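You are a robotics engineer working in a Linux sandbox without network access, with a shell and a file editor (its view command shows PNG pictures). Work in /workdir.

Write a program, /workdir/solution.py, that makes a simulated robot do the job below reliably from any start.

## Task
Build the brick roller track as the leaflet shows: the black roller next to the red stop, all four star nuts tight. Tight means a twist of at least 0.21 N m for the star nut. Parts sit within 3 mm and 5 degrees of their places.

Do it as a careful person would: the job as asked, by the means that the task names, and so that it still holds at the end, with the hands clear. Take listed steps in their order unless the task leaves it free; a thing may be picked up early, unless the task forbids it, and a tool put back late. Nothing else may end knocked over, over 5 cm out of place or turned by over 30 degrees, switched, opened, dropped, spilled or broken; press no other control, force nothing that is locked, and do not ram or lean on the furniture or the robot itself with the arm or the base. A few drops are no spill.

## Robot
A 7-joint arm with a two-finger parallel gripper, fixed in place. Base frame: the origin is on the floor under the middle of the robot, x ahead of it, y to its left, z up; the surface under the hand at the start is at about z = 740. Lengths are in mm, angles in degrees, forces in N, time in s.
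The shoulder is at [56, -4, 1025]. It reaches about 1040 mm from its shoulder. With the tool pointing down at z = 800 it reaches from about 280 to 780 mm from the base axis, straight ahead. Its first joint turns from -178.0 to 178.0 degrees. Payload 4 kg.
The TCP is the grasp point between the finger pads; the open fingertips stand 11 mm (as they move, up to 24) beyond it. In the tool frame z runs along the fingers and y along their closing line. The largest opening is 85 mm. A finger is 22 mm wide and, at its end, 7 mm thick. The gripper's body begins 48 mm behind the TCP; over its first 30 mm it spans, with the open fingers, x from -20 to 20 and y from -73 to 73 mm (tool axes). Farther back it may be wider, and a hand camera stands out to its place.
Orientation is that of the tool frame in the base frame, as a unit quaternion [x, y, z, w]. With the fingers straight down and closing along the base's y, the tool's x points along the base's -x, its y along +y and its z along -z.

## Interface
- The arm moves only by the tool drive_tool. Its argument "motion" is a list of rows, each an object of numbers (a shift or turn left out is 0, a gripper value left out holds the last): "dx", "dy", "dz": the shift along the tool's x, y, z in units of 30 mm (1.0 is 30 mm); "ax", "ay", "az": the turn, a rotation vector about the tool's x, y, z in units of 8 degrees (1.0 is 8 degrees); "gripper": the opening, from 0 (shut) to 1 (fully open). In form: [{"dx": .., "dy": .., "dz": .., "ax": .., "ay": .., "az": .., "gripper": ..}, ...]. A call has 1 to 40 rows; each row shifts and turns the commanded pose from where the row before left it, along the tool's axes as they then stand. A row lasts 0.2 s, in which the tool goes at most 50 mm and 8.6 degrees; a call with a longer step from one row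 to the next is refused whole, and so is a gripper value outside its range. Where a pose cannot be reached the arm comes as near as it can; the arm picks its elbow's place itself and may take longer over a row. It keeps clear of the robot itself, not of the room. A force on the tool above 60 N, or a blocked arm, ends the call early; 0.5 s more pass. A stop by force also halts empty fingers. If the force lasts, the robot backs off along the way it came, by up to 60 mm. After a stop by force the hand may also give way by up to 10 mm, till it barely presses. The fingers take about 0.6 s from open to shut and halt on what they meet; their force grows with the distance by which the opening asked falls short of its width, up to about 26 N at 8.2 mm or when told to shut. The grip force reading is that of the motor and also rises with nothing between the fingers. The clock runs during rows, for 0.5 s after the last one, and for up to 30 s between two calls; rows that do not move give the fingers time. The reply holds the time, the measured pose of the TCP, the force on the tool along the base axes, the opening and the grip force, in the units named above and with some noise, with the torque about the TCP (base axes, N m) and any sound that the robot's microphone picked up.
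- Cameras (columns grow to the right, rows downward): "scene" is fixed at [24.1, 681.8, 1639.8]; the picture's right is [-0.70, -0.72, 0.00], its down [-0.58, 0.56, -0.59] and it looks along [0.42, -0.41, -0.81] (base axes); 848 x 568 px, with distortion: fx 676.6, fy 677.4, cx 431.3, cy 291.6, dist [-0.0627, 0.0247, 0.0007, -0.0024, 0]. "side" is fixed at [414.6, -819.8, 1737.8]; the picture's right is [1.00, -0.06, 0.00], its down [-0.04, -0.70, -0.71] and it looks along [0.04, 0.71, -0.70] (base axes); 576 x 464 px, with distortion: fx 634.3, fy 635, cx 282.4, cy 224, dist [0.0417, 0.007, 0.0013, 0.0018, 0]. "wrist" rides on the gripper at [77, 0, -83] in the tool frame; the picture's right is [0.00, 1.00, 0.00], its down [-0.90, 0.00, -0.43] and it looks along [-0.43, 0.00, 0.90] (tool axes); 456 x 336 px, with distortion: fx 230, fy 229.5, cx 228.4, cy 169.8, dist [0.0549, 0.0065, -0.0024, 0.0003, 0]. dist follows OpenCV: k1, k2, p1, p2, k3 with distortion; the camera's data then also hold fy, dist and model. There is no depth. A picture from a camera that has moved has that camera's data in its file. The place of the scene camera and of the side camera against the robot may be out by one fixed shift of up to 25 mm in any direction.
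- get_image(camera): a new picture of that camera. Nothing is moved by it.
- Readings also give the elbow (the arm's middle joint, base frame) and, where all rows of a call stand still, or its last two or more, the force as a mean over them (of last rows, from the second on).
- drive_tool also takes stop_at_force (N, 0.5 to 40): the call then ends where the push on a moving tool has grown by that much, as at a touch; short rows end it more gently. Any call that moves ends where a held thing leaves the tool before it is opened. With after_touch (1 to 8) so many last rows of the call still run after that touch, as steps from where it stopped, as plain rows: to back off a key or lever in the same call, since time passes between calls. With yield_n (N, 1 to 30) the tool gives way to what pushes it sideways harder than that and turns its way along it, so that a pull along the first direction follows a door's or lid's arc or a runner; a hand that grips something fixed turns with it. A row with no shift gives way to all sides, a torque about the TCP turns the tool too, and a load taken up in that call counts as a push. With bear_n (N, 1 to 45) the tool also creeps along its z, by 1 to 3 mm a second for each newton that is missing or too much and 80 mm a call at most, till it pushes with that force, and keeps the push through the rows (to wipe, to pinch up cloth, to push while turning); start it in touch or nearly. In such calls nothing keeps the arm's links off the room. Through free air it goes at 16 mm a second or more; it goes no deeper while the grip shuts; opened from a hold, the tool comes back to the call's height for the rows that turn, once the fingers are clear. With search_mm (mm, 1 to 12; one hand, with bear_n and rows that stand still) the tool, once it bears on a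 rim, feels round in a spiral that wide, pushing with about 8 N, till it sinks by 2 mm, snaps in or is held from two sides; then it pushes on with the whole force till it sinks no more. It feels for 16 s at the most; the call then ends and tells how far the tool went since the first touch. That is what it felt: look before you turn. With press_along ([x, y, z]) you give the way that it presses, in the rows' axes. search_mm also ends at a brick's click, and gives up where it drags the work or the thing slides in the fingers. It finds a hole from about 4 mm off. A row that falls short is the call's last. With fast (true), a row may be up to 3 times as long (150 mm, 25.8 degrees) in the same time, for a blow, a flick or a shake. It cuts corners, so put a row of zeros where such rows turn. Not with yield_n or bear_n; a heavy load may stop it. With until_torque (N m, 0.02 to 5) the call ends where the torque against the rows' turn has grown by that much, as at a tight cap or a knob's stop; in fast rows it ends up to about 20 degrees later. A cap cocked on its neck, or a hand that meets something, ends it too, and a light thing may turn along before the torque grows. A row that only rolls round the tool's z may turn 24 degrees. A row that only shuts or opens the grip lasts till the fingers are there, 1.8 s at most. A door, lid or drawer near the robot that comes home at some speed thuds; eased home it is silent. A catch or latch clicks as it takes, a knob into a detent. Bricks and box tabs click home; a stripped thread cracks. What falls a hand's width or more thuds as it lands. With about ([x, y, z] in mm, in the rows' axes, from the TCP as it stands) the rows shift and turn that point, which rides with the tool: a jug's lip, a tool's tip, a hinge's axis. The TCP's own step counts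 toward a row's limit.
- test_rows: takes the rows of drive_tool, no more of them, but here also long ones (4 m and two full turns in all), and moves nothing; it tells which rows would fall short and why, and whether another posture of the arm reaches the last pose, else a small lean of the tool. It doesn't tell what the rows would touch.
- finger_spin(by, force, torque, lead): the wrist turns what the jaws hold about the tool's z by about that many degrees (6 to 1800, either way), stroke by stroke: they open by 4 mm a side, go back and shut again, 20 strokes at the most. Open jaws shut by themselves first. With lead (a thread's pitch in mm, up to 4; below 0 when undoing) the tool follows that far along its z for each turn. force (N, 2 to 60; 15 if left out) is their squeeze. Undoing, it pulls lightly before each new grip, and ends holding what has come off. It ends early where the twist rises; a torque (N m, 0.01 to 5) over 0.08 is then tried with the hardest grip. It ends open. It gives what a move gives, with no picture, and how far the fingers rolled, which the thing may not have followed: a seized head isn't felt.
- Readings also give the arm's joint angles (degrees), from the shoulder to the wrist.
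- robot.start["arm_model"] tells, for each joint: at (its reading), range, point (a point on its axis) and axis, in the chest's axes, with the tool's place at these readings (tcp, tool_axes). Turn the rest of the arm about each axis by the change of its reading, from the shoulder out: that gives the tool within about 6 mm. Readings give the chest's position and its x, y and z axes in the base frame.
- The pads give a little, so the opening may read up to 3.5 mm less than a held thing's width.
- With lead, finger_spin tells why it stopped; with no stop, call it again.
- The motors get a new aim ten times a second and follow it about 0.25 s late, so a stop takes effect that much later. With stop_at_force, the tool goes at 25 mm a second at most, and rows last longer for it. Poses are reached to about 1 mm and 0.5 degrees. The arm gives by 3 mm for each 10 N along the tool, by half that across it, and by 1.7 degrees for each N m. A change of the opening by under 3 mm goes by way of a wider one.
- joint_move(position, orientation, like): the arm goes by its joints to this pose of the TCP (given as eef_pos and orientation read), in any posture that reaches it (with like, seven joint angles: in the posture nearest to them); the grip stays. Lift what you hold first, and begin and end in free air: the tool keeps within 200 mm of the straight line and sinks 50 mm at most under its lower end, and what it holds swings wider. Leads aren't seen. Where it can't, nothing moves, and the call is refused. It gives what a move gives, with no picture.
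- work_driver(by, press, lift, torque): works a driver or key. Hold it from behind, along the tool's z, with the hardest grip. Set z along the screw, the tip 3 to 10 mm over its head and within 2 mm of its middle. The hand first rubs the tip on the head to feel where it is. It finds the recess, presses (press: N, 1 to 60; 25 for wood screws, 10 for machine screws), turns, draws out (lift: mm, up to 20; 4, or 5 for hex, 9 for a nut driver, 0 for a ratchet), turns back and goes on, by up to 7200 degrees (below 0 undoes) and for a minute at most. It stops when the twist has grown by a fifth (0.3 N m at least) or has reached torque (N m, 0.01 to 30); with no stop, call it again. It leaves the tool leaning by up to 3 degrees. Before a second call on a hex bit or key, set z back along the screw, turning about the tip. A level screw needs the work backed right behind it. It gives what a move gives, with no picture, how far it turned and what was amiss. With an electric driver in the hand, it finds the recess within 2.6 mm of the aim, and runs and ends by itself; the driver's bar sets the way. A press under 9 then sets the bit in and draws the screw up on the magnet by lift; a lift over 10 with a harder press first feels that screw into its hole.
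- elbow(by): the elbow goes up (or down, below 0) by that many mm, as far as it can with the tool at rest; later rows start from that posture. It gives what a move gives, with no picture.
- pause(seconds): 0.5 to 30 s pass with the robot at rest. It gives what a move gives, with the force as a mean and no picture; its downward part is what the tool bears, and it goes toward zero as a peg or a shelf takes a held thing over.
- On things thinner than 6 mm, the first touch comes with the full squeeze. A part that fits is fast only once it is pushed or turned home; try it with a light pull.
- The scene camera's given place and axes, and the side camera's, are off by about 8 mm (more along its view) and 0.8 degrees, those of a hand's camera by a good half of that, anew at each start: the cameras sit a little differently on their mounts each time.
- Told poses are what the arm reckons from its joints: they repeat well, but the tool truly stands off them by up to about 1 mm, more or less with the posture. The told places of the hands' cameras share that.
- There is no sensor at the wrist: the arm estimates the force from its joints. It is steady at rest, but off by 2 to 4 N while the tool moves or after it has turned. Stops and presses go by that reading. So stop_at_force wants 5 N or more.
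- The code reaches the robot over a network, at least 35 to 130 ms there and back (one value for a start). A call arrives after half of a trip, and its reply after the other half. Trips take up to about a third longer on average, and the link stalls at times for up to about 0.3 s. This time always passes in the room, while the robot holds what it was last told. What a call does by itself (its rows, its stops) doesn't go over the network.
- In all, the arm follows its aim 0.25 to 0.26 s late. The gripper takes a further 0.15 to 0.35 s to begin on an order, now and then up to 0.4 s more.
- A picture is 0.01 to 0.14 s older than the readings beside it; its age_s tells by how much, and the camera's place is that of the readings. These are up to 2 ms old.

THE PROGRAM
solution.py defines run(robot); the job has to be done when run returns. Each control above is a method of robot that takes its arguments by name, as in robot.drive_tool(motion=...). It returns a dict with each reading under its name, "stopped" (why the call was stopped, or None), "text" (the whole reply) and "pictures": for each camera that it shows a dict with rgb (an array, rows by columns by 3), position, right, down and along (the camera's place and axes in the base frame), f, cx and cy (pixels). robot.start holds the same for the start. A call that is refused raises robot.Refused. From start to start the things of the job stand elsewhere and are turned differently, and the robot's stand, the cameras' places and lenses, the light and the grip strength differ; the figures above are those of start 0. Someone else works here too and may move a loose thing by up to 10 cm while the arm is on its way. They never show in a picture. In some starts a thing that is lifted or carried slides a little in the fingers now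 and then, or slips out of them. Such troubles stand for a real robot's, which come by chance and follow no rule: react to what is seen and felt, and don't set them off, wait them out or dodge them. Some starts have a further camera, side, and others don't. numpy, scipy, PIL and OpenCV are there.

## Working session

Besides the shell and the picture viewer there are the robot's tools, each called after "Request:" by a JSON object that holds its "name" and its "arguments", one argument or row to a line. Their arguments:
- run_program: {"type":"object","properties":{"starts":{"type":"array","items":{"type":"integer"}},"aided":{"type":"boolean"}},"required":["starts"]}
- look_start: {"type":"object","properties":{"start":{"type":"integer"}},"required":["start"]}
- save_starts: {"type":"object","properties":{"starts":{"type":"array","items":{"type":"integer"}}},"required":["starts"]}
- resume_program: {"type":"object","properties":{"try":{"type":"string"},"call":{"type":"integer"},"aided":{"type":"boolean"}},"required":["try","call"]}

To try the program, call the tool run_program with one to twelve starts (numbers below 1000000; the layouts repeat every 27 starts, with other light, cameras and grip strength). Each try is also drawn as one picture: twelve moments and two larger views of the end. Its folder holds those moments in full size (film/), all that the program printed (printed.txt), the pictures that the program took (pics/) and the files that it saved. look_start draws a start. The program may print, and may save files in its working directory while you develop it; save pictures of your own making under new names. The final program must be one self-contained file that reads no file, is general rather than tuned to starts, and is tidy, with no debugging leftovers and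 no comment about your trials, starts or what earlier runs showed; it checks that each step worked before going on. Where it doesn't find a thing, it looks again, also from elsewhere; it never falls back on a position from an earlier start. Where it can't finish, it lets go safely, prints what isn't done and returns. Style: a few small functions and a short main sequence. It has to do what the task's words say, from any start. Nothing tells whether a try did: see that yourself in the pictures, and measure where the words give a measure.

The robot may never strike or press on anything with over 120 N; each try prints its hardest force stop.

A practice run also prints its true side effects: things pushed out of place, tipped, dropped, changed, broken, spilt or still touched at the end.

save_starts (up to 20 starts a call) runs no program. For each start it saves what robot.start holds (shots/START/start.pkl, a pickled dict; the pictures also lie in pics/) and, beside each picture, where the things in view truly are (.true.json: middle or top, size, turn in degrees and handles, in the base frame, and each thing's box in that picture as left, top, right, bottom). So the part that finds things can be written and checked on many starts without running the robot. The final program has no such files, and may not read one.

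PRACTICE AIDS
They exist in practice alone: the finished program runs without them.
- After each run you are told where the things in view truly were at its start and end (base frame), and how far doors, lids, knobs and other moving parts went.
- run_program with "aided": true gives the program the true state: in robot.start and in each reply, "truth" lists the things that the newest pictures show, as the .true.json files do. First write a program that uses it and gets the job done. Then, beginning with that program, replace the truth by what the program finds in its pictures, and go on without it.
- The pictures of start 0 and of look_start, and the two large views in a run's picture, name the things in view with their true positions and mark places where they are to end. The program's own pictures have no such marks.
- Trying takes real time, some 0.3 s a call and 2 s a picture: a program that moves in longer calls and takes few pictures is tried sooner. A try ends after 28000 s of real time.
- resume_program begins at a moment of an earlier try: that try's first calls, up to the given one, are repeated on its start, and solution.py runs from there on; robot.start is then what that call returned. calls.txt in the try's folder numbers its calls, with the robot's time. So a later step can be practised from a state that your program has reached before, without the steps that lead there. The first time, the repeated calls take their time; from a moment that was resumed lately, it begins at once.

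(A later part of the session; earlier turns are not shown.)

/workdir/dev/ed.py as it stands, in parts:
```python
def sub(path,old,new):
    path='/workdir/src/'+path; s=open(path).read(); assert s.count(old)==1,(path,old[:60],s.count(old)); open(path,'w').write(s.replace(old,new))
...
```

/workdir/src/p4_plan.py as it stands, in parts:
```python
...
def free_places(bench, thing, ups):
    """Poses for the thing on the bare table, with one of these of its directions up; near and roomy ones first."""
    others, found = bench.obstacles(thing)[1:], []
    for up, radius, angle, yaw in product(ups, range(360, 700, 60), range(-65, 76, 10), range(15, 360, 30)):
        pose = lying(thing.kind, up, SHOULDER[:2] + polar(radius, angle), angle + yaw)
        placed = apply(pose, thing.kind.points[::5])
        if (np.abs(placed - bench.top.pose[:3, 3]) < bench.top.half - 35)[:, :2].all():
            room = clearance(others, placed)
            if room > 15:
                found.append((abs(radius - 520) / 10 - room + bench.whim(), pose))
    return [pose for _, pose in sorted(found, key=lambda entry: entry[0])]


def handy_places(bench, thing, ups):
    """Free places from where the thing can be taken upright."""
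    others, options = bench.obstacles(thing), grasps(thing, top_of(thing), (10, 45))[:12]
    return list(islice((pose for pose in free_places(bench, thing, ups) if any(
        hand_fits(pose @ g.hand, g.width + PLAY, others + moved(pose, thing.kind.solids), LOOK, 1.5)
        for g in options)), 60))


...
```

```bash
cd /workdir; cat src/p5_work.py src/p6_nuts.py src/p7_main.py
```

```text
# ------------------------------------------------------------------ looking round

LOOK = 85  # height of the close look over a grasp
SURVEY = [(420, 10, angle) for angle in (-25, 3, 31, 59)] + [(600, 38, angle) for angle in (62, 44, 20, -2, -24)]


def survey(arm, solids, attempt):
    """Pictures of the whole table from above all that stands on it; each attempt takes them from elsewhere."""
    views, aside = [], (0, 11, -11)[attempt % 3]
    unwind(arm, solids)
    for radius, tilt, angle in SURVEY:
        pose = hand_at((*(SHOULDER[:2] + polar(radius, angle + aside)), 1080), angle + aside - 180, tilt)
        arm.follow(path(arm.aim, pose, long_way=True), OPEN, rest=2)
        views.append(arm.look())
    return views


def look_from(arm, bench, poses):
    """Pictures from those of the poses that the hand can get to."""
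    views = []
    for pose in poses:
        if in_reach(pose, 2) and hand_clearance(pose, OPEN, bench.obstacles()) > 8:
            travel(arm, bench, pose, OPEN)
            views.append(arm.look())
    return views


def round_the_bed(arm, bench):
    stands = (((30, -40, 200), 0, 30), ((60, -70, 170), 0, 40), ((0, -110, 220), -90, 25),
              ((0, -80, 210), -90, 5), ((-30, -50, 200), -180, 30))
    return look_from(arm, bench, [bench.bed.pose @ hand_at(*stand) for stand in stands])


def round_a_plate(arm, bench):
    """Close pictures of the nearer side plate, with the hand turned to four sides."""
    spots = [apply(thing.pose, (x, 0, 55)) for thing in bench.loose if thing.kind is PLATE for x in (-78, 0, 78)]
    at = min(spots, key=lambda point: abs(norm(point - SHOULDER) - 580), default=apply(bench.bed.pose, (0, 0, 130)))
    return look_from(arm, bench, [hand_at(at, bearing(at) - yaw) for yaw in (45, 135, 225, 315)])


def round_a_thing(arm, bench, thing):
    """Close pictures of the thing from several sides."""
    at = thing.pose[:3, 3] + UP * (35 + thing.kind.size[0] / 3)
    stands = ((110, 5), (135, 45), (180, 55), (180, 25), (225, 45), (250, 5))
    return look_from(arm, bench, [hand_at(at, bearing(at) - yaw, tilt) @ frame((0, 0, -50)) for yaw, tilt in stands])


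def nearest(views, thing, count=4):
    """The views that show the thing best."""
    points = corners(thing.solids[0])[None]
    return sorted(views, key=lambda v: -sample(v.clear, v.pixels(points)).mean() / apart(v.pose, thing.pose))[:count]


def open_table(bench):
    """Which cells of the map are on the table and not behind the leaflet."""
    points = np.dstack([GRID, np.full(GRID.shape[:2], TABLE)])
    leaflet = bench.room[0]
    behind = Solid(leaflet.pose @ frame((200, 0, 0)), leaflet.half + (200, 0, 100), 0)
    return (distance(bench.top, points - 20 * UP) < 0) & (distance(behind, points) > 0)


def is_new(bench, thing):
    return clearance(bench.parts(), thing.pose[None, :3, 3]) > 3


def missing(bench):
    return [kind for kind in KINDS for _ in range(kind.count - sum(t.kind is kind for t in bench.loose + bench.seated))]


def brightness(views, thing):
    points = apply(thing.pose, [[(x, y, 14) for x in range(-40, 41, 10)] for y in (-6, 0, 6)])
    return np.mean(np.concatenate([sample(v.colour("light"), v.pixels(points))[sample(v.clear, v.pixels(points)) > 0.9]
                                   for v in views]))


def mark_black(views, bench):
    """Once all rollers are found and none is known to be the black one, it is the darkest."""
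    if ROLLER not in missing(bench) and not any(thing.black for thing in bench.loose + bench.seated):
        rollers = [thing for thing in bench.loose if thing.kind is ROLLER]
        min(rollers, key=lambda roller: brightness(views, roller)).black = True


def take_stock(views, bench):
    """Finds the parts that stand upright on the table or in the rack."""
    for kind in KINDS:
        for score, thing in candidates(views, kind, open_table(bench), lift=3 * (kind is ROLLER)):
            if score < 0.4 or kind not in missing(bench):
                break
            if is_new(bench, thing) and (fit_nut if kind is NUT else fit)(nearest(views, thing), thing) > 0.5:
                bench.loose.append(thing)
    mark_black(views, bench)


def sightings(views, bench, kind):
    """What may be a lost part of this kind in the views: in any lie, on the table, on other parts or on a seat."""
    ups = kind.ups[:2] if kind.size[0] > 40 else [UP]
    spots = (thing for lift, up in product((0, 40, 80), ups)
             for _, thing in islice(candidates(views, kind, open_table(bench), up, lift), kind.count + 6))
    for thing in chain(spots, (Thing(kind, bench.bed.pose @ seat) for seat in SEATS[kind])):
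        if is_new(bench, thing) and fit_lie(nearest(views, thing), thing, bench.parts()) > 0.4 and is_new(bench, thing):
            yield thing


def examine(arm, bench, thing):
    """Finds from close by how a loose thing lies, and forgets it if it is not there."""
    views = round_a_thing(arm, bench, thing)
    bench.loose.remove(thing)
    thing.astray = fit_lie(views, thing, bench.parts()) > 0.5 and is_new(bench, thing)
    bench.loose += [thing] * thing.astray


def find_parts(arm, bench, views):
    """Keeps the loose parts that still lie where they did, and searches for the others."""
    for thing in list(bench.loose):
        seen = Thing(thing.kind, thing.pose)
        if fit(nearest(views, seen), seen, others=bench.parts(thing)) < 0.45 or apart(seen.pose, thing.pose) > 4:
            bench.loose.remove(thing)
    for kind in dict.fromkeys(missing(bench)):
        for thing in islice(sightings(views, bench, kind), 3 + missing(bench).count(kind)):
            bench.loose.append(thing)
            examine(arm, bench, thing)
            if kind not in missing(bench):
                break
    mark_black(views, bench)


def find_bed(views):
    """The bed as the survey shows it, with its pins to the right."""
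    for _, bed in candidates(views, BED):
        if bed.pose[1, 0] > 0:
            bed.pose = bed.pose @ frame(turn=(0, 0, 180))
        fit(views, bed, reaches=(8, 6, 4))
        return bed
    raise Trouble("the track bed was not found")


def move_track(bench, pose):
    shift(bench.track, pose @ inv(bench.bed.pose))


def locate_bed(arm, bench, views=()):
    """Measures the bed from several sides, and takes along what sits on it."""
    bed = Thing(BED, bench.bed.pose)
    views = [*views, *round_the_bed(arm, bench)]
    if fit(views, bed, LEVEL, (8, 6, 4, 3, 2, 2, 2), bench.parts(bench.bed)) < 0.6:
        raise Trouble("the track bed is not where it was seen")
    move_track(bench, bed.pose)
    return views


def look_again(arm, bench):
    views = survey(arm, bench.obstacles(), bench.setbacks - 1)
    if fit(views, Thing(BED, bench.bed.pose), reaches=(8, 6, 4, 2), others=bench.parts(bench.bed)) < 0.4:
        move_track(bench, find_bed(views).pose)
    find_parts(arm, bench, locate_bed(arm, bench, views))


def explore(arm, attempt):
    """Finds the bed, the room and the parts, and corrects the camera's seat on them."""
    views = survey(arm, (), attempt)
    arm.camera.learn_wood(views)
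    bed = find_bed(views)
    bench = Bench(bed, *find_room(views, bed))
    views += round_the_bed(arm, bench)
    calibrate(views, [bed])
    bench.top, bench.room = find_room(views, bed)
    take_stock(views, bench)
    if missing(bench):
        views += survey(arm, bench.obstacles(), attempt + 1)
        take_stock(views, bench)
    rollers = [thing.pose[:2, 3] for thing in bench.loose if thing.kind is ROLLER]
    if not rollers:
        raise Trouble("the rollers were not found")
    x, y = np.median(rollers, 0)
    bench.rack = [box((x, y, TABLE), (128, 260, 6))] + [box((x + side, y, TABLE + 10), (8, 260, 20)) for side in (60, -60)]
    views += round_a_plate(arm, bench)
    calibrate(views, [bed] + [thing for thing in bench.loose if thing.kind is not ROLLER])
    return bench


# ------------------------------------------------------------------ taking and placing

def look_closely(arm, bench, thing, reaches, leeway):
    """Corrects where the thing lies from one picture; trouble if it is not about there, lengthwise too."""
    view, seen, others = arm.look(), Thing(thing.kind, thing.pose), bench.parts(thing)
    agreement = fit([view], seen, reaches=reaches, others=others)
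    edges = edges_found(view, seen, edges_in_sight(view, seen, others), 2)
    crosswise = edges[np.abs(unit(edges[:, 3:6]) @ seen.pose[:3, 0]) > 0.5, 6]
    jump = norm(apply(seen.pose, thing.kind.ends) - apply(thing.pose, thing.kind.ends), axis=1).max()
    if agreement < 0.45 or jump > leeway or len(crosswise) > 5 and np.mean(np.abs(crosswise) < 1.2) < 0.15:
        raise Trouble(f"the {thing.kind.name} is not where it was seen")
    thing.pose = seen.pose


def pick(arm, bench, thing, grasp):
    """Takes the thing into the hand."""
    hand, opening = hand_for(thing, grasp)
    travel(arm, bench, raised(hand, LOOK), opening, [hand])
    look_closely(arm, bench, thing, (10, 6, 4, 3, 2), 12)
    arm.correct(raised(hand_for(thing, grasp)[0], 30))
    look_closely(arm, bench, thing, (6, 4, 3, 2), 3.5)
    if not arm.correct(hand_for(thing, grasp)[0], 15, stop_at_force=12):
        raise Trouble(f"the fingers met something over the {thing.kind.name}")
    look_closely(arm, bench, thing, (4, 3, 2), 3.5)
    arm.grip(0)
    if abs(arm.width - grasp.width + 1) > 3:
        raise Trouble(f"the {thing.kind.name} is not between the fingers")
    arm.load, arm.hold = thing, inv(grasp.hand)
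    if not grasp.swing:
        arm.hold[[0, 2], 3] = (inv(arm.pose) @ thing.pose)[[0, 2], 3]
    arm.rise(40, 15, rest=2)
    see_hold(arm)


def see_hold(arm):
    """Looks whether the load has slid or swung between the pads, and returns the picture."""
    view, kind, pads = arm.look(), arm.load.kind, frame((0, 0, fingertip(arm.width) - 10))
    if kind is not ROLLER:
        kept, seen = Thing(kind, arm.pose @ arm.hold), Thing(kind, arm.pose @ arm.hold)
        as_kept = fit([view], kept, (0.3, 0.5, 0.5, 0, 0.3, 0.3), (4, 2, 2), pivot=arm.pose @ pads)
        if fit([view], seen, (1, 0.5, 3, 0, 2, 0.3), (10, 6, 4, 2, 2), pivot=arm.pose @ pads) > max(0.4, as_kept + 0.15):
            change = twist(inv(arm.pose @ pads) @ seen.pose @ inv(arm.hold) @ pads) * (1, 0, 1, 0, 1, 0)
            arm.hold = pads @ frame(change[:3], change[3:]) @ inv(pads) @ arm.hold
    arm.load.pose = arm.pose @ arm.hold
    return view


def load_offsets(arm, goal):
    """How far the two ends of the load are from where they would be at the goal."""
    return apply(arm.pose @ arm.hold, arm.load.kind.ends) - apply(goal, arm.load.kind.ends)


def entry_height(kind, seat):
    """How far over its seat a part is just clear of the studs, pins or slots that take it."""
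    if kind is STOP:
        return 20
    if kind is ROLLER:
        return 14
    return STUD_TOP - seat[2, 3] + kind.size[2] / 2


def check_track(view, bench):
    """Trouble if the picture shows neither the bed nor a plate where it is thought to be."""
    offsets = [edges_found(view, part, edges_in_sight(view, part, bench.parts(part)), 3)[:, 6]
               for part in bench.track if part.kind in (BED, PLATE)]
    if max((np.mean(np.abs(found) < 2.5) for found in offsets if len(found) > 30), default=1) < 0.2:
        raise Trouble("the track bed is not where it was seen")


def line_up(arm, goal):
    """Brings the load to the goal."""
    see_hold(arm)
    for _ in range(5):
        if norm(load_offsets(arm, goal) * (1, 1, 0.4), axis=1).max() < 0.7:
            break
        arm.correct(goal @ inv(arm.hold))


def enter(arm, bench, seat):
    """Lowers the load a little way onto its studs or pins or into its slots, till both ends have gone in.

    Where it stands on them instead, it is lifted and tried a little to the side.
    """
    entry, goal = entry_height(arm.load.kind, seat), bench.bed.pose @ seat
    for x, y in ((0, 0), (1.8, 0), (-1.8, 0), (0, 1.8), (0, -1.8), *polar(2.8, np.arange(45, 360, 90))):
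        line_up(arm, raised(goal @ frame((x, y, 0)), entry + 5))
        above = arm.aim
        arm.rise(-5 - min(8, entry + 1), 4, rest=2, stop_at_force=12)
        check_track(see_hold(arm), bench)
        early = load_offsets(arm, goal)[:, 2] - entry
        if early.max() < -min(4, entry / 2):
            return
        if early.min() > 2:  # it touched too soon, so it has slid out along the fingers
            arm.hold = frame(UP * early.mean() / -arm.pose[2, 2]) @ arm.hold
        arm.go(raised(above, max(0, early.mean())), 4, rest=2)
    raise Trouble(f"the {arm.load.kind.name} does not go onto its seat")


def press_home(arm, bench, seat):
    """Lowers the load till it rests, and checks that this is on its seat; if not, it is left on its studs."""
    goal, kind = bench.bed.pose @ seat, arm.load.kind
    for _ in range(3):
        arm.rise(-load_offsets(arm, goal)[:, 2].mean() - 3, 15, rest=2, stop_at_force=15)
        if norm(load_offsets(arm, goal).mean(0)) < 5:
            return
        arm.go(arm.pose, rest=2)
        see_hold(arm)
    let_go(arm, entry_height(kind, seat) + 20)
    raise Trouble(f"the {kind.name} does not go down")


def draw_bed_forward(arm, bench):
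    """Slides the bed by the plate in the hand away from the leaflet, as far as the rack and the parts allow."""
    around = bench.rack + solids_of(thing for thing in bench.loose if thing is not arm.load)
    points = skin(bench.bed.solids[:1], 5)
    way = next((d for d in range(30) if clearance(around, points - (d + 1, 0, 0)) < 4), 30)
    start = arm.pose[:3, 3]
    for _ in range(3):
        left = way - (start - arm.pose[:3, 3])[0]
        if left > 1.5 and norm(arm.reading["wrist_force"]) < 30:
            arm.go(frame((-left, 0, 0)) @ arm.aim, 4, rest=2)
    shift(bench.track, frame((arm.pose[:3, 3] - start) * (1, 1, 0)))


def let_go(arm, lift):
    """Opens the fingers a little and lifts the hand as far as it goes."""
    arm.go(arm.pose)
    arm.grip(arm.width + 8)
    arm.load = None
    with suppress(Trouble):
        arm.rise(lift, rest=2)


def set_down(arm, bench, place):
    """Puts the load on the table."""
    thing = arm.load
    travel(arm, bench, raised(place, 25) @ inv(arm.hold), onward=[place @ inv(arm.hold)])
    see_hold(arm)
    arm.correct(raised(place, 10) @ inv(arm.hold), 15)
    arm.rise(-12, 4, rest=2, stop_at_force=10)
    thing.pose = frame(load_offsets(arm, place).mean(0) * (1, 1, 0)) @ place
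    let_go(arm, 60)


def rearrange(arm, bench, thing):
    """Moves the thing to where it is easier to take, or else clears a neighbour out of the way."""
    near = [other for other in bench.loose
            if other is thing or other.kind is not ROLLER and distance(other.solids[0], thing.pose[:3, 3]) < 170]
    for other in sorted(near, key=lambda other: distance(other.solids[0], thing.pose[:3, 3])):
        found = better_place(bench, other)
        if found:
            upright = other.pose[2, :3] @ top_of(other) > 0.95
            pick(arm, bench, other, found[0])
            set_down(arm, bench, found[1])
            return upright or examine(arm, bench, other)
    raise Trouble(f"the {thing.kind.name} cannot be taken where it lies")


def fetch(arm, bench, kind, black, seat):
    """Takes up a part so that it can go onto the seat, and returns the seat as it will sit on it."""
    for _ in range(8):
        things = sorted((t for t in bench.loose if t.kind is kind and t.black == black),
                        key=lambda t: apart(t.pose, frame(SHOULDER)))
        if not things:
            raise Trouble(f"no {kind.name} was found")
        things = [thing for thing in things if thing.astray] or things
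        for thing in things:
            found = plan(bench, thing, upright_grasps(thing), alike(kind, bench.bed.pose @ seat),
                         entry_height(kind, seat) + 12)
            if found:
                pick(arm, bench, thing, found[0])
                return inv(bench.bed.pose) @ found[1]
        rearrange(arm, bench, things[0])
    raise Trouble(f"the {kind.name} cannot be brought to its seat")


def count_seated(bench, thing, seat):
    thing.pose = bench.bed.pose @ seat
    bench.loose.remove(thing)
    bench.seated.append(thing)


def mount(arm, bench, kind, seat, black=False):
    """Puts a part of this kind onto the seat, unless one has dropped onto it."""
    for thing in bench.loose:
        if thing.kind is kind and thing.black == black and apart(thing.pose, bench.bed.pose @ seat) < 3.5:
            return count_seated(bench, thing, seat)
    seat = fetch(arm, bench, kind, black, seat)
    lift, hand = entry_height(kind, seat) + 12, bench.bed.pose @ seat @ inv(arm.hold)
    travel(arm, bench, raised(hand, lift), onward=[hand])
    enter(arm, bench, seat)
    press_home(arm, bench, seat)
    if not bench.seated:
        draw_bed_forward(arm, bench)
    count_seated(bench, arm.load, seat)
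    let_go(arm, max(lift, 60))

# ------------------------------------------------------------------ the star nuts

PITCH = 1.25
STROKE = 90  # a lobe and a half, so that a picture tells whether the nut turned along
THREAD = 7  # how far over its seat a nut rests on the thread's start


def stroke_poses(bench, nut, at):
    """The hand's poses from the start to the end of a stroke round a nut that stands there."""
    others = bench.obstacles(nut)
    for tilt, aside in product(range(10, 51, 5), (0, 15, -15)):
        hand = grasps(nut, UP, [tilt])[0].hand
        first = bearing(at) + aside + STROKE / 2 - np.degrees(np.arctan2(hand[1, 0], hand[0, 0]))
        poses = [frame(at, (0, 0, first - angle)) @ hand for angle in np.linspace(0, STROKE, 13)]
        if all(hand_fits(pose, NUT.size[1] + PLAY, others, 40, 2) for pose in poses[::3]):
            return poses
    raise Trouble("the hand cannot turn a nut on its stud")


def stroke(arm, poses, height):
    """Turns the nut on from this height over its seat, with the hardest grip, and swings back open."""
    heights = np.maximum(height - np.linspace(0, PITCH * STROKE / 360, len(poses)), 0)
    turn = [raised(pose, h) for pose, h in zip(poses, heights)]
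    arm.aim = arm.pose
    arm.follow([turn[0], 0, *turn[1:]])
    if abs(arm.width - NUT.size[1]) > 4:
        raise Trouble("the star nut is not between the fingers")
    arm.follow([NUT.size[1] + PLAY, *turn[-2::-1]])
    return heights[-1]


def see_nut(arm, bench, nut, poses):
    """Measures the nut from above the end and the start of a stroke."""
    views = []
    for turn in (poses[::-1], poses):
        travel(arm, bench, raised(turn[0], 40), NUT.size[1] + PLAY, turn)
        views.append(arm.look())
    if fit_nut(views, nut, (3, 3, 4, 0, 0, 10)) < 0.3:
        raise Trouble("the star nut is not on its stud")


def tighten(arm, bench, seat):
    """Turns the nut over this seat till the fingers slip round it, and checks that it is down on the rail."""
    seat = bench.bed.pose @ seat
    nut = min((part for part in bench.seated if part.kind is NUT), key=lambda part: apart(part.pose, seat))
    see_nut(arm, bench, nut, stroke_poses(bench, nut, seat[:3, 3]))
    height, turn = np.clip(nut.pose[2, 3] - seat[2, 3], 0, THREAD), np.nan
    nut.pose[2, 3] = seat[2, 3]
    poses = stroke_poses(bench, nut, nut.pose[:3, 3])
    if not arm.correct(raised(poses[0], height), 15, stop_at_force=12):
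        raise Trouble("the fingers met something over the star nut")
    for _ in range(45):
        height = stroke(arm, poses, height)
        if height < PITCH / 2 and fit_nut([arm.look()], nut, (1, 1, 0, 0, 0, 10)) > 0.25:
            before, turn = turn, twist(nut.pose)[5]
            if abs((turn - before + 30) % 60 - 30) < 10:
                break
    else:
        raise Trouble("the star nut does not come tight")
    see_nut(arm, bench, nut, poses)
    if nut.pose[2, 3] - seat[2, 3] > 3:
        raise Trouble("the star nut sticks before it is down")

# ------------------------------------------------------------------ the job

def steps():
    """The leaflet's steps, each as its name, its function and what that takes."""
    for kind, seats in SEATS.items():
        for number, seat in enumerate(seats, 1):
            name = f"{kind.name} {number}"
            yield name, mount, kind, seat, kind is ROLLER and number == 1
            if kind is NUT:
                yield f"tightening {name}", tighten, raised(seat, -THREAD)
            if kind is NUT or kind is PLATE and number == 1:
                yield f"measuring the bed after {name}", locate_bed


def free_hand(arm, bench):
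    """Puts down what the hand holds and lifts the hand off the work."""
    if arm.load and arm.width > 5:
        thing, others = arm.load, bench.obstacles(arm.load)
        arm.rise(30, 10, rest=2, stop_at_force=20)
        up = max(np.vstack([np.eye(3), -np.eye(3)]), key=lambda axis: axis @ (arm.pose @ arm.hold)[2, :3])
        for drop, place in product((0, 8, 25), free_places(bench, thing, [up])):
            if hand_fits(raised(place, drop) @ inv(arm.hold), arm.width + 8, others, 30, 1):
                return set_down(arm, bench, raised(place, drop))
    elif arm.load:
        bench.loose.remove(arm.load)
    let_go(arm, 60)


def persist(arm, bench, step, *arguments):
    """Does the step; after trouble it frees the hand, looks at everything anew and tries again."""
    for bench.setbacks in range(10):
        try:
            if bench.setbacks:
                free_hand(arm, bench)
            if bench.setbacks or missing(bench) and not bench.seated:
                look_again(arm, bench)
            return step(arm, bench, *arguments)
        except Trouble as trouble:
            print("Trouble:", trouble)
    with suppress(Trouble):
        free_hand(arm, bench)
    raise Trouble("too many tries")


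def first_look(arm):
    for attempt in range(3):
        try:
            return explore(arm, attempt)
        except Trouble as trouble:
            print("Trouble:", trouble)
    raise Trouble("the work was not found")


def run(robot):
    arm, todo = Arm(robot), list(steps())
    try:
        bench = first_look(arm)
        while todo:
            persist(arm, bench, *todo[0][1:])
            todo.pop(0)
    except Trouble as trouble:
        print(f"Stopped ({trouble}). Not done:", ", ".join(step[0] for step in todo))
    else:
        with suppress(Trouble):
            unwind(arm, bench.obstacles())
        print("The track is built.")
```

```bash
cd /workdir/dev; cat harness.py wrapper.py dry.py t26.py build.sh tr.sh lg.sh sm.sh ed.py
```

```text
import sys,pickle,traceback,time,functools
import numpy as np, cv2
import prog
from prog import *
np.set_printoptions(precision=2,suppress=True,linewidth=250)
LOG=open('log.txt','w'); REC=[]; S={}
def log(*a): print(*a,file=LOG,flush=True)
def things(r):
    t=r.get('truth'); return (t['things'] if isinstance(t,dict) else t) if t else []
def yaw(p): return np.degrees(np.arctan2(p[1,0],p[0,0]))
class Spy:
    def __init__(s,robot): s.r=robot; s.start=robot.start; s.Refused=robot.Refused; s.n=0; s.last=robot.start; s.npic=0
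    def __getattr__(s,name):
        f=getattr(s.r,name)
        def g(**kw):
            s.n+=1
            try: r=f(**kw)
            except s.Refused as e: log('  #%d %s REFUSED %s'%(s.n,name,e)); raise
            if name=='get_image':
                s.npic+=1; S['truth']=things(r)
                REC.append(dict(n=s.n,pic=r['pictures'][kw['camera']],width=s.last['width'],hand=tool_pose(s.last),truth=S['truth'],step=S.get('step')))
            elif name=='test_rows':
                if 'would fall short' in r: log('  #%d test'%s.n,r['would fall short'][-150:][:110])
            elif 'eef_pos' in r:
                s.last=r
                log('  #%d %s t%.0f %s F%s T%s w%.1f j%s %s %s'%(s.n,len(kw.get('motion',[])) or name,r['time'],r['eef_pos'],r['wrist_force'],r['ft_torque'],r['width'],np.round(r['joint angles']).astype(int).tolist(),{k:v for k,v in kw.items() if k not in('motion','position','orientation','like')} or '',(r['stopped'] or '')[:160]))
            return r
        return g
def wrap(name,before=None,after=None):
    if not hasattr(prog,name): return
    f=getattr(prog,name)
    @functools.wraps(f)
    def g(*a,**k):
        t=time.process_time(); ctx=before(*a,**k) if before else None
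        try: r=f(*a,**k)
        except Trouble as e:
            log('TROUBLE in',name,e); raise
        if after: after(r,ctx,time.process_time()-t,*a,**k)
        return r
    setattr(prog,name,g)
def fit_after(r,p0,dt,views,thing,*a,**k):
    if len(views)>1 and thing.kind is not BED or S.get('mute'): return
    ax=k.get('pivot',frame(p0[:3,3]))
    d=twist(inv(ax)@thing.pose@inv(p0)@ax)
    names={'side plate':'slotted side plate','roller':'steel roller'}
    tr=[t for t in S.get('truth',[]) if t['name'] in(names.get(thing.kind.name,thing.kind.name),'brake roller' if thing.kind is ROLLER else '')]
    e=min([thing.pose[:3,3]-t['centre']+(0,0,47*(thing.kind is BED)) for t in tr],key=norm,default=np.zeros(0))
    log('    fit',thing.kind.name.split()[-1],'hand' if 'pivot' in k else '','q%.2f'%r,'d',d.round(1),'at',thing.pose[:3,3].round(1),'%.1f'%yaw(thing.pose),'err',e.round(1))
    if REC: REC[-1].setdefault('fits',[]).append((thing.kind.name,thing.pose.copy(),p0,r))
wrap('fit',lambda views,thing,*a,**k:thing.pose.copy(),fit_after)
def plan_after(r,c,dt,bench,thing,*a,**k):
    if r:
        h=thing.pose@r[0].hand; g=r[1]@r[0].hand
        log('  plan %.1fs'%dt,thing.kind.name,thing.pose[:3,3],'cost %.0f tilt %.0f/%.0f swing %d head %.0f/%.0f'%(r[0].cost,np.degrees(np.arcsin(h[2,0])),np.degrees(np.arcsin(g[2,0])),r[0].swing,heading(h),heading(g)),'hold',inv(r[0].hand)[:3,3])
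    else: log('  plan %.1fs NONE'%dt,thing.kind.name,thing.pose[:3,3])
wrap('plan',None,plan_after)
def mount_before(arm,bench,step,*a,**k):
    S['k']=S.get('k',-1)+1; name=list(prog.steps())[S['k']][0]
    S['step']=name; S['bench']=bench; S['arm']=arm
    S.setdefault('states',{})[S['spy'].n]=pickle.dumps((arm.camera,bench.bed.pose,bench.top,bench.room+bench.rack,[(t.kind.name,t.pose,t.black) for t in bench.loose],[(t.kind.name,t.pose,t.black) for t in bench.seated]))
    S.setdefault('ks',{})[S['spy'].n]=S['k']
    log('STEP',S['spy'].n,name)
wrap('persist',mount_before)
def stock_after(r,c,dt,views,bench,*a,**k):
    log('STOCK %.1fs'%dt,[(t.kind.name[-4:],*t.pose[:3,3].round().astype(int).tolist(),round(yaw(t.pose)))+(('B',) if t.black else ()) for t in bench.loose])
wrap('take_stock',None,stock_after)
wrap('find_parts',None,lambda r,c,dt,arm,bench,views:stock_after(r,c,dt,views,bench))
def lie_before(views,thing,others): S['mute']=1; return thing.pose.copy()
def lie_after(r,p0,dt,views,thing,others):
    S['mute']=0; log('    lie %.1fs'%dt,thing.kind.name,len(views),'q%.2f'%r,'from',p0[:3,3].round(),'at',thing.pose[:3,3].round(1),'up',thing.pose[2,:3].round(2),'yaw %.0f'%yaw(thing.pose))
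    if REC and len(views)!=4: REC[-1].setdefault('fits',[]).append((thing.kind.name,thing.pose.copy(),p0,r))
wrap('fit_lie',lie_before,lie_after)
def off_after(r,c,dt,arm,bench,seat,*a): log('    off',load_offsets(arm,bench.bed.pose@seat).round(1).tolist(),'defl',(arm.pose[:3,3]-arm.aim[:3,3]).round(1))
for n in('enter','press_home'): wrap(n,None,off_after)
def cal_after(r,m0,dt,views,th): log('CAL %.1fs'%dt,len(views),len(th),twist(inv(m0)@views[0].camera.mount).round(2),th[0].pose[:2,3].round(1))
wrap('calibrate',lambda v,t:v[0].camera.mount.copy(),cal_after)
wrap('unwind',lambda *a:log('UNWIND'))
wrap('line_up',lambda *a:log('    lineup'))
for n in('pick','travel','look_closely','tighten','fetch','set_down','free_hand','rearrange','press_home','look_again'): wrap(n)
def nut_before(*a): S['mute']=1
def nut_after(r,c,dt,views,nut,*a):
    S['mute']=0
    if nut.pose[2,3]>800: log('    nut q%.2f'%r,len(views),nut.pose[:3,3].round(1),'%.0f'%(yaw(nut.pose)%60))
wrap('fit_nut',nut_before,nut_after)
KN={k.name:k for k in KINDS+(BED,)}
def mkbench(bp,top,room):
    if len(room)==5: room=[room[1],room[0],box((room[0].pose[0,3]-75,0,1500),(50,3000,880))]+room[2:]
    b=Bench(Thing(BED,bp),top,room[:3]); b.rack=room[3:]; return b
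def restore(arm,run,n):
    st=pickle.load(open(f'/workdir/runs/{run}/rec.pkl','rb'))['states'][n]
    arm.camera,bp,top,room,loose,seated=pickle.loads(st)
    S['arm']=arm
    b=mkbench(bp,top,room); b.loose=[Thing(KN[n],p,k) for n,p,k in loose]; b.seated=[Thing(KN[n],p,k) for n,p,k in seated]
    return b
def main(robot,f=None):
    spy=S['spy']=Spy(robot); t=time.process_time()
    try: (f or prog.run)(spy)
    except Exception:
        log(traceback.format_exc()); print(S.get('step'),traceback.format_exc()[-500:])
    finally:
        pickle.dump(dict(rec=REC,states=S.get('states'),ks=S.get('ks'),camera=S['arm'].camera if 'arm' in S else None),open('rec.pkl','wb'))
        print('cpu %.0f'%(time.process_time()-t))
globals().update({k:v for k,v in vars(prog).items() if callable(v) and not k.startswith('_')})
import sys; sys.path.insert(0,'/workdir/dev')
import harness
def run(robot): harness.main(robot)
"""planner-only run on the saved surveys"""
from data import *
import time,sys,os
KN={k.name:k for k in KINDS+(BED,)}
def bench_of(s):
    f=f'/workdir/data/bench{s}.pkl'
    if not os.path.exists(f):
        cam,V,tr=load(s); S=V['survey']
        _,bed=next(candidates(S,BED))
        if bed.pose[1,0]>0: bed.pose=bed.pose@frame(turn=(0,0,180))
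        fit(S,bed,reaches=(8,6,4)); fit(S+V['calib'],bed,reaches=(8,6,4,3,2,2,2),calibrate=True)
        b=Bench(bed,*find_room(S,bed)); take_stock(S,b)
        pickle.dump((bed.pose,b.top,b.room,[(t.kind.name,t.pose,t.black) for t in b.loose]),open(f,'wb'))
    bp,top,room,loose=pickle.load(open(f,'rb'))
    b=Bench(Thing(BED,bp),top,[room[1],room[0],box((room[0].pose[0,3]-75,0,1500),(50,3000,880))]); b.loose=[Thing(KN[n],p,k) for n,p,k in loose]
    x,y,_=np.mean([t.pose[:3,3] for t in b.loose if t.kind is ROLLER],0)
    b.rack=[box((x+side,y,TABLE+10),(8,260,20)) for side in(60,-60)]+[box((x,y,TABLE),(128,260,6))]
    return b
class Fake(Arm):
    def __init__(s): s.aim=hand_at((450,0,1080),-180,10); s.load=None; s.w=85; s.reading={'wrist_force':[0,0,0]}
    pose=property(lambda s:s.aim); width=property(lambda s:s.w)
    def follow(s,moves,opening=None,rest=0,**o):
        for m in moves:
            if np.isscalar(m): s.w=m
            else: s.aim=m
        if opening is not None: s.w=opening
        return True
    def look(s): return None
    def can_follow(s,p): return True
out=[]
def tilt(h): return round(np.degrees(np.arccos(min(1,-h[2,2]))))
def pick(arm,bench,thing,grasp):
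    hand,opening=hand_for(thing,grasp); travel(arm,bench,raised(hand,prog.LOOK),opening)
    arm.aim=raised(hand,40); arm.w=grasp.width; arm.load,arm.hold=thing,inv(grasp.hand); out.append('%s%d%s'%(thing.kind.name.split()[-1][:2],tilt(hand),'s%d'%grasp.swing*bool(grasp.swing)))
def press(arm,bench,seat): arm.aim=bench.bed.pose@seat@inv(arm.hold)
def tighten(arm,bench,stud):
    seat=bench.bed.pose@stud; P=stroke_poses(bench,bench.seated[-1],seat[:3,3]); out.append('T%d'%tilt(P[0]))
    for p in P[::-12]: travel(arm,bench,raised(p,40),44)
sd=prog.set_down
def set_down(arm,bench,place): out.append('->%s'%place[:3,3].round().astype(int).tolist()); sd(arm,bench,place)
def lb(arm,bench):
    n=len(out); f=prog.fit; prog.fit=lambda v,*a,**k:(out.append('V%d'%len(v)) if len(v)<4 else 0) or 1
    LB(arm,bench); prog.fit=f
LB=prog.locate_bed
def unw(arm,solids): out.append('U'); arm.aim=hand_at((480,0,1050),-180,10)
prog.unwind=unw
prog.examine=lambda *a:0; prog.pick=pick; prog.enter=lambda *a:0; prog.press_home=press; prog.tighten=tighten; prog.see_hold=lambda a:0; prog.set_down=set_down; prog.locate_bed=lb
if __name__=='__main__':
  for s in map(int,sys.argv[1:]):
    b=bench_of(s); arm=Fake(); out.clear(); t=time.time(); m=[k.name for k in missing(b)]
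    for name,f,*a in prog.steps():
        try: f(arm,b,*a)
        except Trouble as e:
            out.append('!!%s: %s'%(name,e)); arm.load=None; arm.aim=raised(arm.aim,150)
            if f is prog.mount and a[0] is not SPACER: break
    print(s,m or '','%.0fs'%(time.time()-t),' '.join(out),flush=True)
from show import *
D=rec('029_start15'); b=state(D,257); t=[t for t in b.loose if t.kind is KEEPER][0]
print(t.pose[:3,3],b.top.pose[:3,3]+b.top.half)
for rm in ([],[NUT],[NUT,SPACER],[NUT,SPACER,RAIL]):
    b.loose=[x for x in b.loose if x.kind not in rm]
    H=handy_places(b,t,[UP]); r=better_place(b,t); print([k.name for k in rm],len(H),r and (r[0].swing,r[0].cost,r[1][:3,3]))
    ok=[g for g in upright_grasps(t,range(-40,41,8)) if hand_fits(*hand_for(t,g),b.obstacles(t),LOOK,.2)]; print(len(ok),[(g.swing,round(np.degrees(np.arccos(-g.hand[2,2])))) for g in ok[:10]])
cd /workdir; cat src/p*.py > dev/prog.py
# tr.sh RUN_startN : the troubles of a run with step and call number
awk '/^STEP/{s=$0} /^  #/{n=$1} /^TROUBLE/{t=$0; sub(/TROUBLE in [a-z_]* /,"",t); if(t!=l||n!=m)print s,n,substr($0,12,70); l=t;m=n}' /workdir/runs/$1/log.txt
# lg.sh RUN FROM TO : compact log between two call numbers
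awk -v a=$2 -v b=${3:-99999} '/^  #/{n=substr($1,2)+0} n>=a&&n<=b' /workdir/runs/$1/log.txt | sed -e 's/ T\[[^]]*\]//' -e 's/j\[[^]]*\]//' -e 's/  */ /g' -e 's/\[ /[/g' -e 's/,//g' -e "s/{'stop_at_force': /SF/" -e 's/: the force on the tool.*//' | cut -c1-150
# per-step summary of a run
grep -E "^STEP|plan|  off|TROUBLE|stopped" /workdir/runs/$1/log.txt | sed -e 's/ T\[[^]]*\]//' -e 's/j\[[^]]*\]//' -e 's/  */ /g' -e 's/,//g' -e 's/\[ /[/g' -e 's/: the force on the tool.*//' -e "s/{'stop_at_force': /SF/" -e 's/ hold .*//' -e 's/plan [0-9.]*s [a-z ]*//' | awk '/^STEP/{printf "\n%s",$0;next}{printf " |%s",$0}' | cut -c1-${2:-420}; echo

def sub(path,old,new):
    path='/workdir/src/'+path; s=open(path).read(); assert s.count(old)==1,(path,old[:60],s.count(old)); open(path,'w').write(s.replace(old,new))
def between(path,a,b,new):
    path='/workdir/src/'+path; s=open(path).read(); i=s.index(a); j=s.index(b,i) if b else len(s); open(path,'w').write(s[:i]+new+s[j:])
```

```bash
cd /workdir/dev; grep -n "def free_places" -A32 src_029/p4_plan.py; grep -n "def better_place" -A25 src_029/p4_plan.py; sh build.sh; time python3 t26.py
```

```text
162:def free_places(bench, thing, ups):
163-    """Poses for the thing on the bare table, with one of these of its axes up; near and roomy ones first."""
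164-    others, points = bench.room + bench.parts(thing), skin(thing.kind.solids, 20)
165-    found = []
166-    for up, radius, angle, yaw in product(ups, range(360, 700, 60), range(-65, 76, 10), range(15, 360, 30)):
167-        lie = turned(next(r for r in QUARTER_TURNS if r[2] @ up > 0.9))
168-        at = (*(SHOULDER[:2] + polar(radius, angle)), TABLE + np.abs(up) @ thing.kind.size / 2)
169-        pose = frame(at, (0, 0, angle + yaw)) @ lie
170-        placed = apply(pose, points)
171-        if (np.abs(placed - bench.top.pose[:3, 3]) < bench.top.half - 25)[:, :2].all():
172-            room = clearance(others, placed)
173-            if room > 12:
174-                found.append((abs(radius - 520) / 10 - room, pose))
175-    return [pose for _, pose in sorted(found, key=lambda entry: entry[0])]
176-
177-
178-def better_place(bench, thing):
179-    """A grasp and a place on the table from where the thing is easier to take.
180-
181-    A part that lies on its side or upside down is stood on its end, from where it can be taken upright.
182-    """
183-    up, onward = thing.pose[2, :3], upright_grasps(thing)
184-    if abs(up[1]) > 0.7 or up[2] < -0.7 and thing.kind in (PLATE, NUT):
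185-        options, ups = grasps(thing, up, (45, 50, 40, 55, 35)), [np.array([side, 0, 0]) for side in (1, -1)]
186-    else:
187-        options, ups = upright_grasps(thing, range(-40, 41, 8)), [-UP if up[2] < -0.5 else UP]
188-        onward = onward[:12]
189-    others = bench.obstacles(thing)
190-    places = (pose for pose in free_places(bench, thing, ups) if any(
191-        hand_fits(pose @ g.hand, g.width + PLAY, others + moved(pose, thing.kind.solids), LOOK, 1.5) for g in onward))
192-    found = plan(bench, thing, options, list(islice(places, 60)), 30)
193-    if not found:
194-        raise Trouble(f"the {thing.kind.name} cannot be taken where it lies")
178:def better_place(bench, thing):
179-    """A grasp and a place on the table from where the thing is easier to take.
180-
181-    A part that lies on its side or upside down is stood on its end, from where it can be taken upright.
182-    """
183-    up, onward = thing.pose[2, :3], upright_grasps(thing)
184-    if abs(up[1]) > 0.7 or up[2] < -0.7 and thing.kind in (PLATE, NUT):
185-        options, ups = grasps(thing, up, (45, 50, 40, 55, 35)), [np.array([side, 0, 0]) for side in (1, -1)]
186-    else:
187-        options, ups = upright_grasps(thing, range(-40, 41, 8)), [-UP if up[2] < -0.5 else UP]
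188-        onward = onward[:12]
189-    others = bench.obstacles(thing)
190-    places = (pose for pose in free_places(bench, thing, ups) if any(
191-        hand_fits(pose @ g.hand, g.width + PLAY, others + moved(pose, thing.kind.solids), LOOK, 1.5) for g in onward))
192-    found = plan(bench, thing, options, list(islice(places, 60)), 30)
193-    if not found:
194-        raise Trouble(f"the {thing.kind.name} cannot be taken where it lies")
195-    return found
[575.28 781.59 745.  ] [846. 916. 740.]
[] 9 None
26 [(24, 65), (24, 60), (24, 65), (32, 55), (32, 60), (32, 50), (32, 55), (32, 55), (32, 60), (32, 50)]
['star nut'] 17 None
26 [(24, 65), (24, 60), (24, 65), (32, 55), (32, 60), (32, 50), (32, 55), (32, 55), (32, 60), (32, 50)]
['star nut', 'spacer'] 19 None
26 [(24, 65), (24, 60), (24, 65), (32, 55), (32, 60), (32, 50), (32, 55), (32, 55), (32, 60), (32, 50)]
['star nut', 'spacer', 'guide rail'] 60 (24, np.float64(81.1), array([ 581.6 , -139.76,  745.  ]))
26 [(24, 65), (24, 60), (24, 65), (32, 55), (32, 60), (32, 50), (32, 55), (32, 55), (32, 60), (32, 50)]
real	0m3.281s
user	0m3.432s
sys	0m0.044s
```

```bash
cd /workdir/dev; cat > /tmp/e.py <<'E'
from ed import *
sub('p4_plan.py',"product(ups, range(360, 700, 60), range(-65, 76, 10), range(15, 360, 30))","product(ups, range(360, 721, 40), range(-66, 76, 7), range(10, 360, 20))")
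sub('p4_plan.py',"bench.top.half - 35)","bench.top.half - 25)")
sub('p4_plan.py',"if room > 15:","if room > 12:")
sub('p4_plan.py',"for g in options)), 60))","for g in options)), 150))")
E
PYTHONPATH=. python3 /tmp/e.py; sh build.sh; time python3 t26.py; time python3 dry.py 15 8 12 14
```

```text
[575.28 781.59 745.  ] [846. 916. 740.]
[] 58 (32, np.float64(94.5), array([560.15, 517.92, 745.  ]))
26 [(24, 65), (24, 60), (24, 65), (32, 55), (32, 60), (32, 50), (32, 55), (32, 55), (32, 60), (32, 50)]
['star nut'] 85 (24, np.float64(81.1), array([739.07, -35.59, 745.  ]))
26 [(24, 65), (24, 60), (24, 65), (32, 55), (32, 60), (32, 50), (32, 55), (32, 55), (32, 60), (32, 50)]
['star nut', 'spacer'] 100 (24, np.float64(81.1), array([ 729.67, -118.08,  745.  ]))
26 [(24, 65), (24, 60), (24, 65), (32, 55), (32, 60), (32, 50), (32, 55), (32, 55), (32, 60), (32, 50)]
['star nut', 'spacer', 'guide rail'] 150 (24, np.float64(81.1), array([ 557.28, -152.03,  745.  ]))
26 [(24, 65), (24, 60), (24, 65), (32, 55), (32, 60), (32, 50), (32, 55), (32, 55), (32, 60), (32, 50)]
15 ['star nut'] 4s pl10 pl10 st10 ro10 ro10 ro10 ro10 ro10 ba15 ba55s24 ->[560, 518, 745] ba35 sp10 sp10 sp20 sp35 ra10 ra45 nu10 T10 nu10 U T10 nu25 T10 !!star nut 4: no star nut was found
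8  3s pl10 pl10 st10 ro10 ro10 ro10 ro10 ro10 ba10 ba40s8 ->[477, 432, 745] ba35 sp10 sp10 sp10 sp10 ra10 ra45 nu10 T10 nu10 T10 nu10 T10 nu20 U T10
12  4s pl10 pl0s-8 ->[572, -228, 760] pl10 st10 ro10 ro10 ro10 ro10 ro10 ba15 ba35 sp10 sp15 sp10 sp20 ra10 ra55 nu10 T10 nu15 T20 nu25 T10 nu40 T10
14  5s pl15 pl10 st10 ro10 ro10 ro10 ro10 ro10 ba10 ba35 sp10 sp10 sp45 sp45 ->[470, -320, 750] U sp10 ra10 ra45 nu10 T10 nu10 T10 nu10 T10 nu30 T10
real	0m9.248s
user	0m9.275s
sys	0m0.065s

real	0m16.728s
user	0m16.837s
sys	0m0.050s
```

```bash
cd /workdir; cp dev/wrapper.py solution.py; rm -rf dev/src_030; cp -r src dev/src_030
```

```text
(no output)
```

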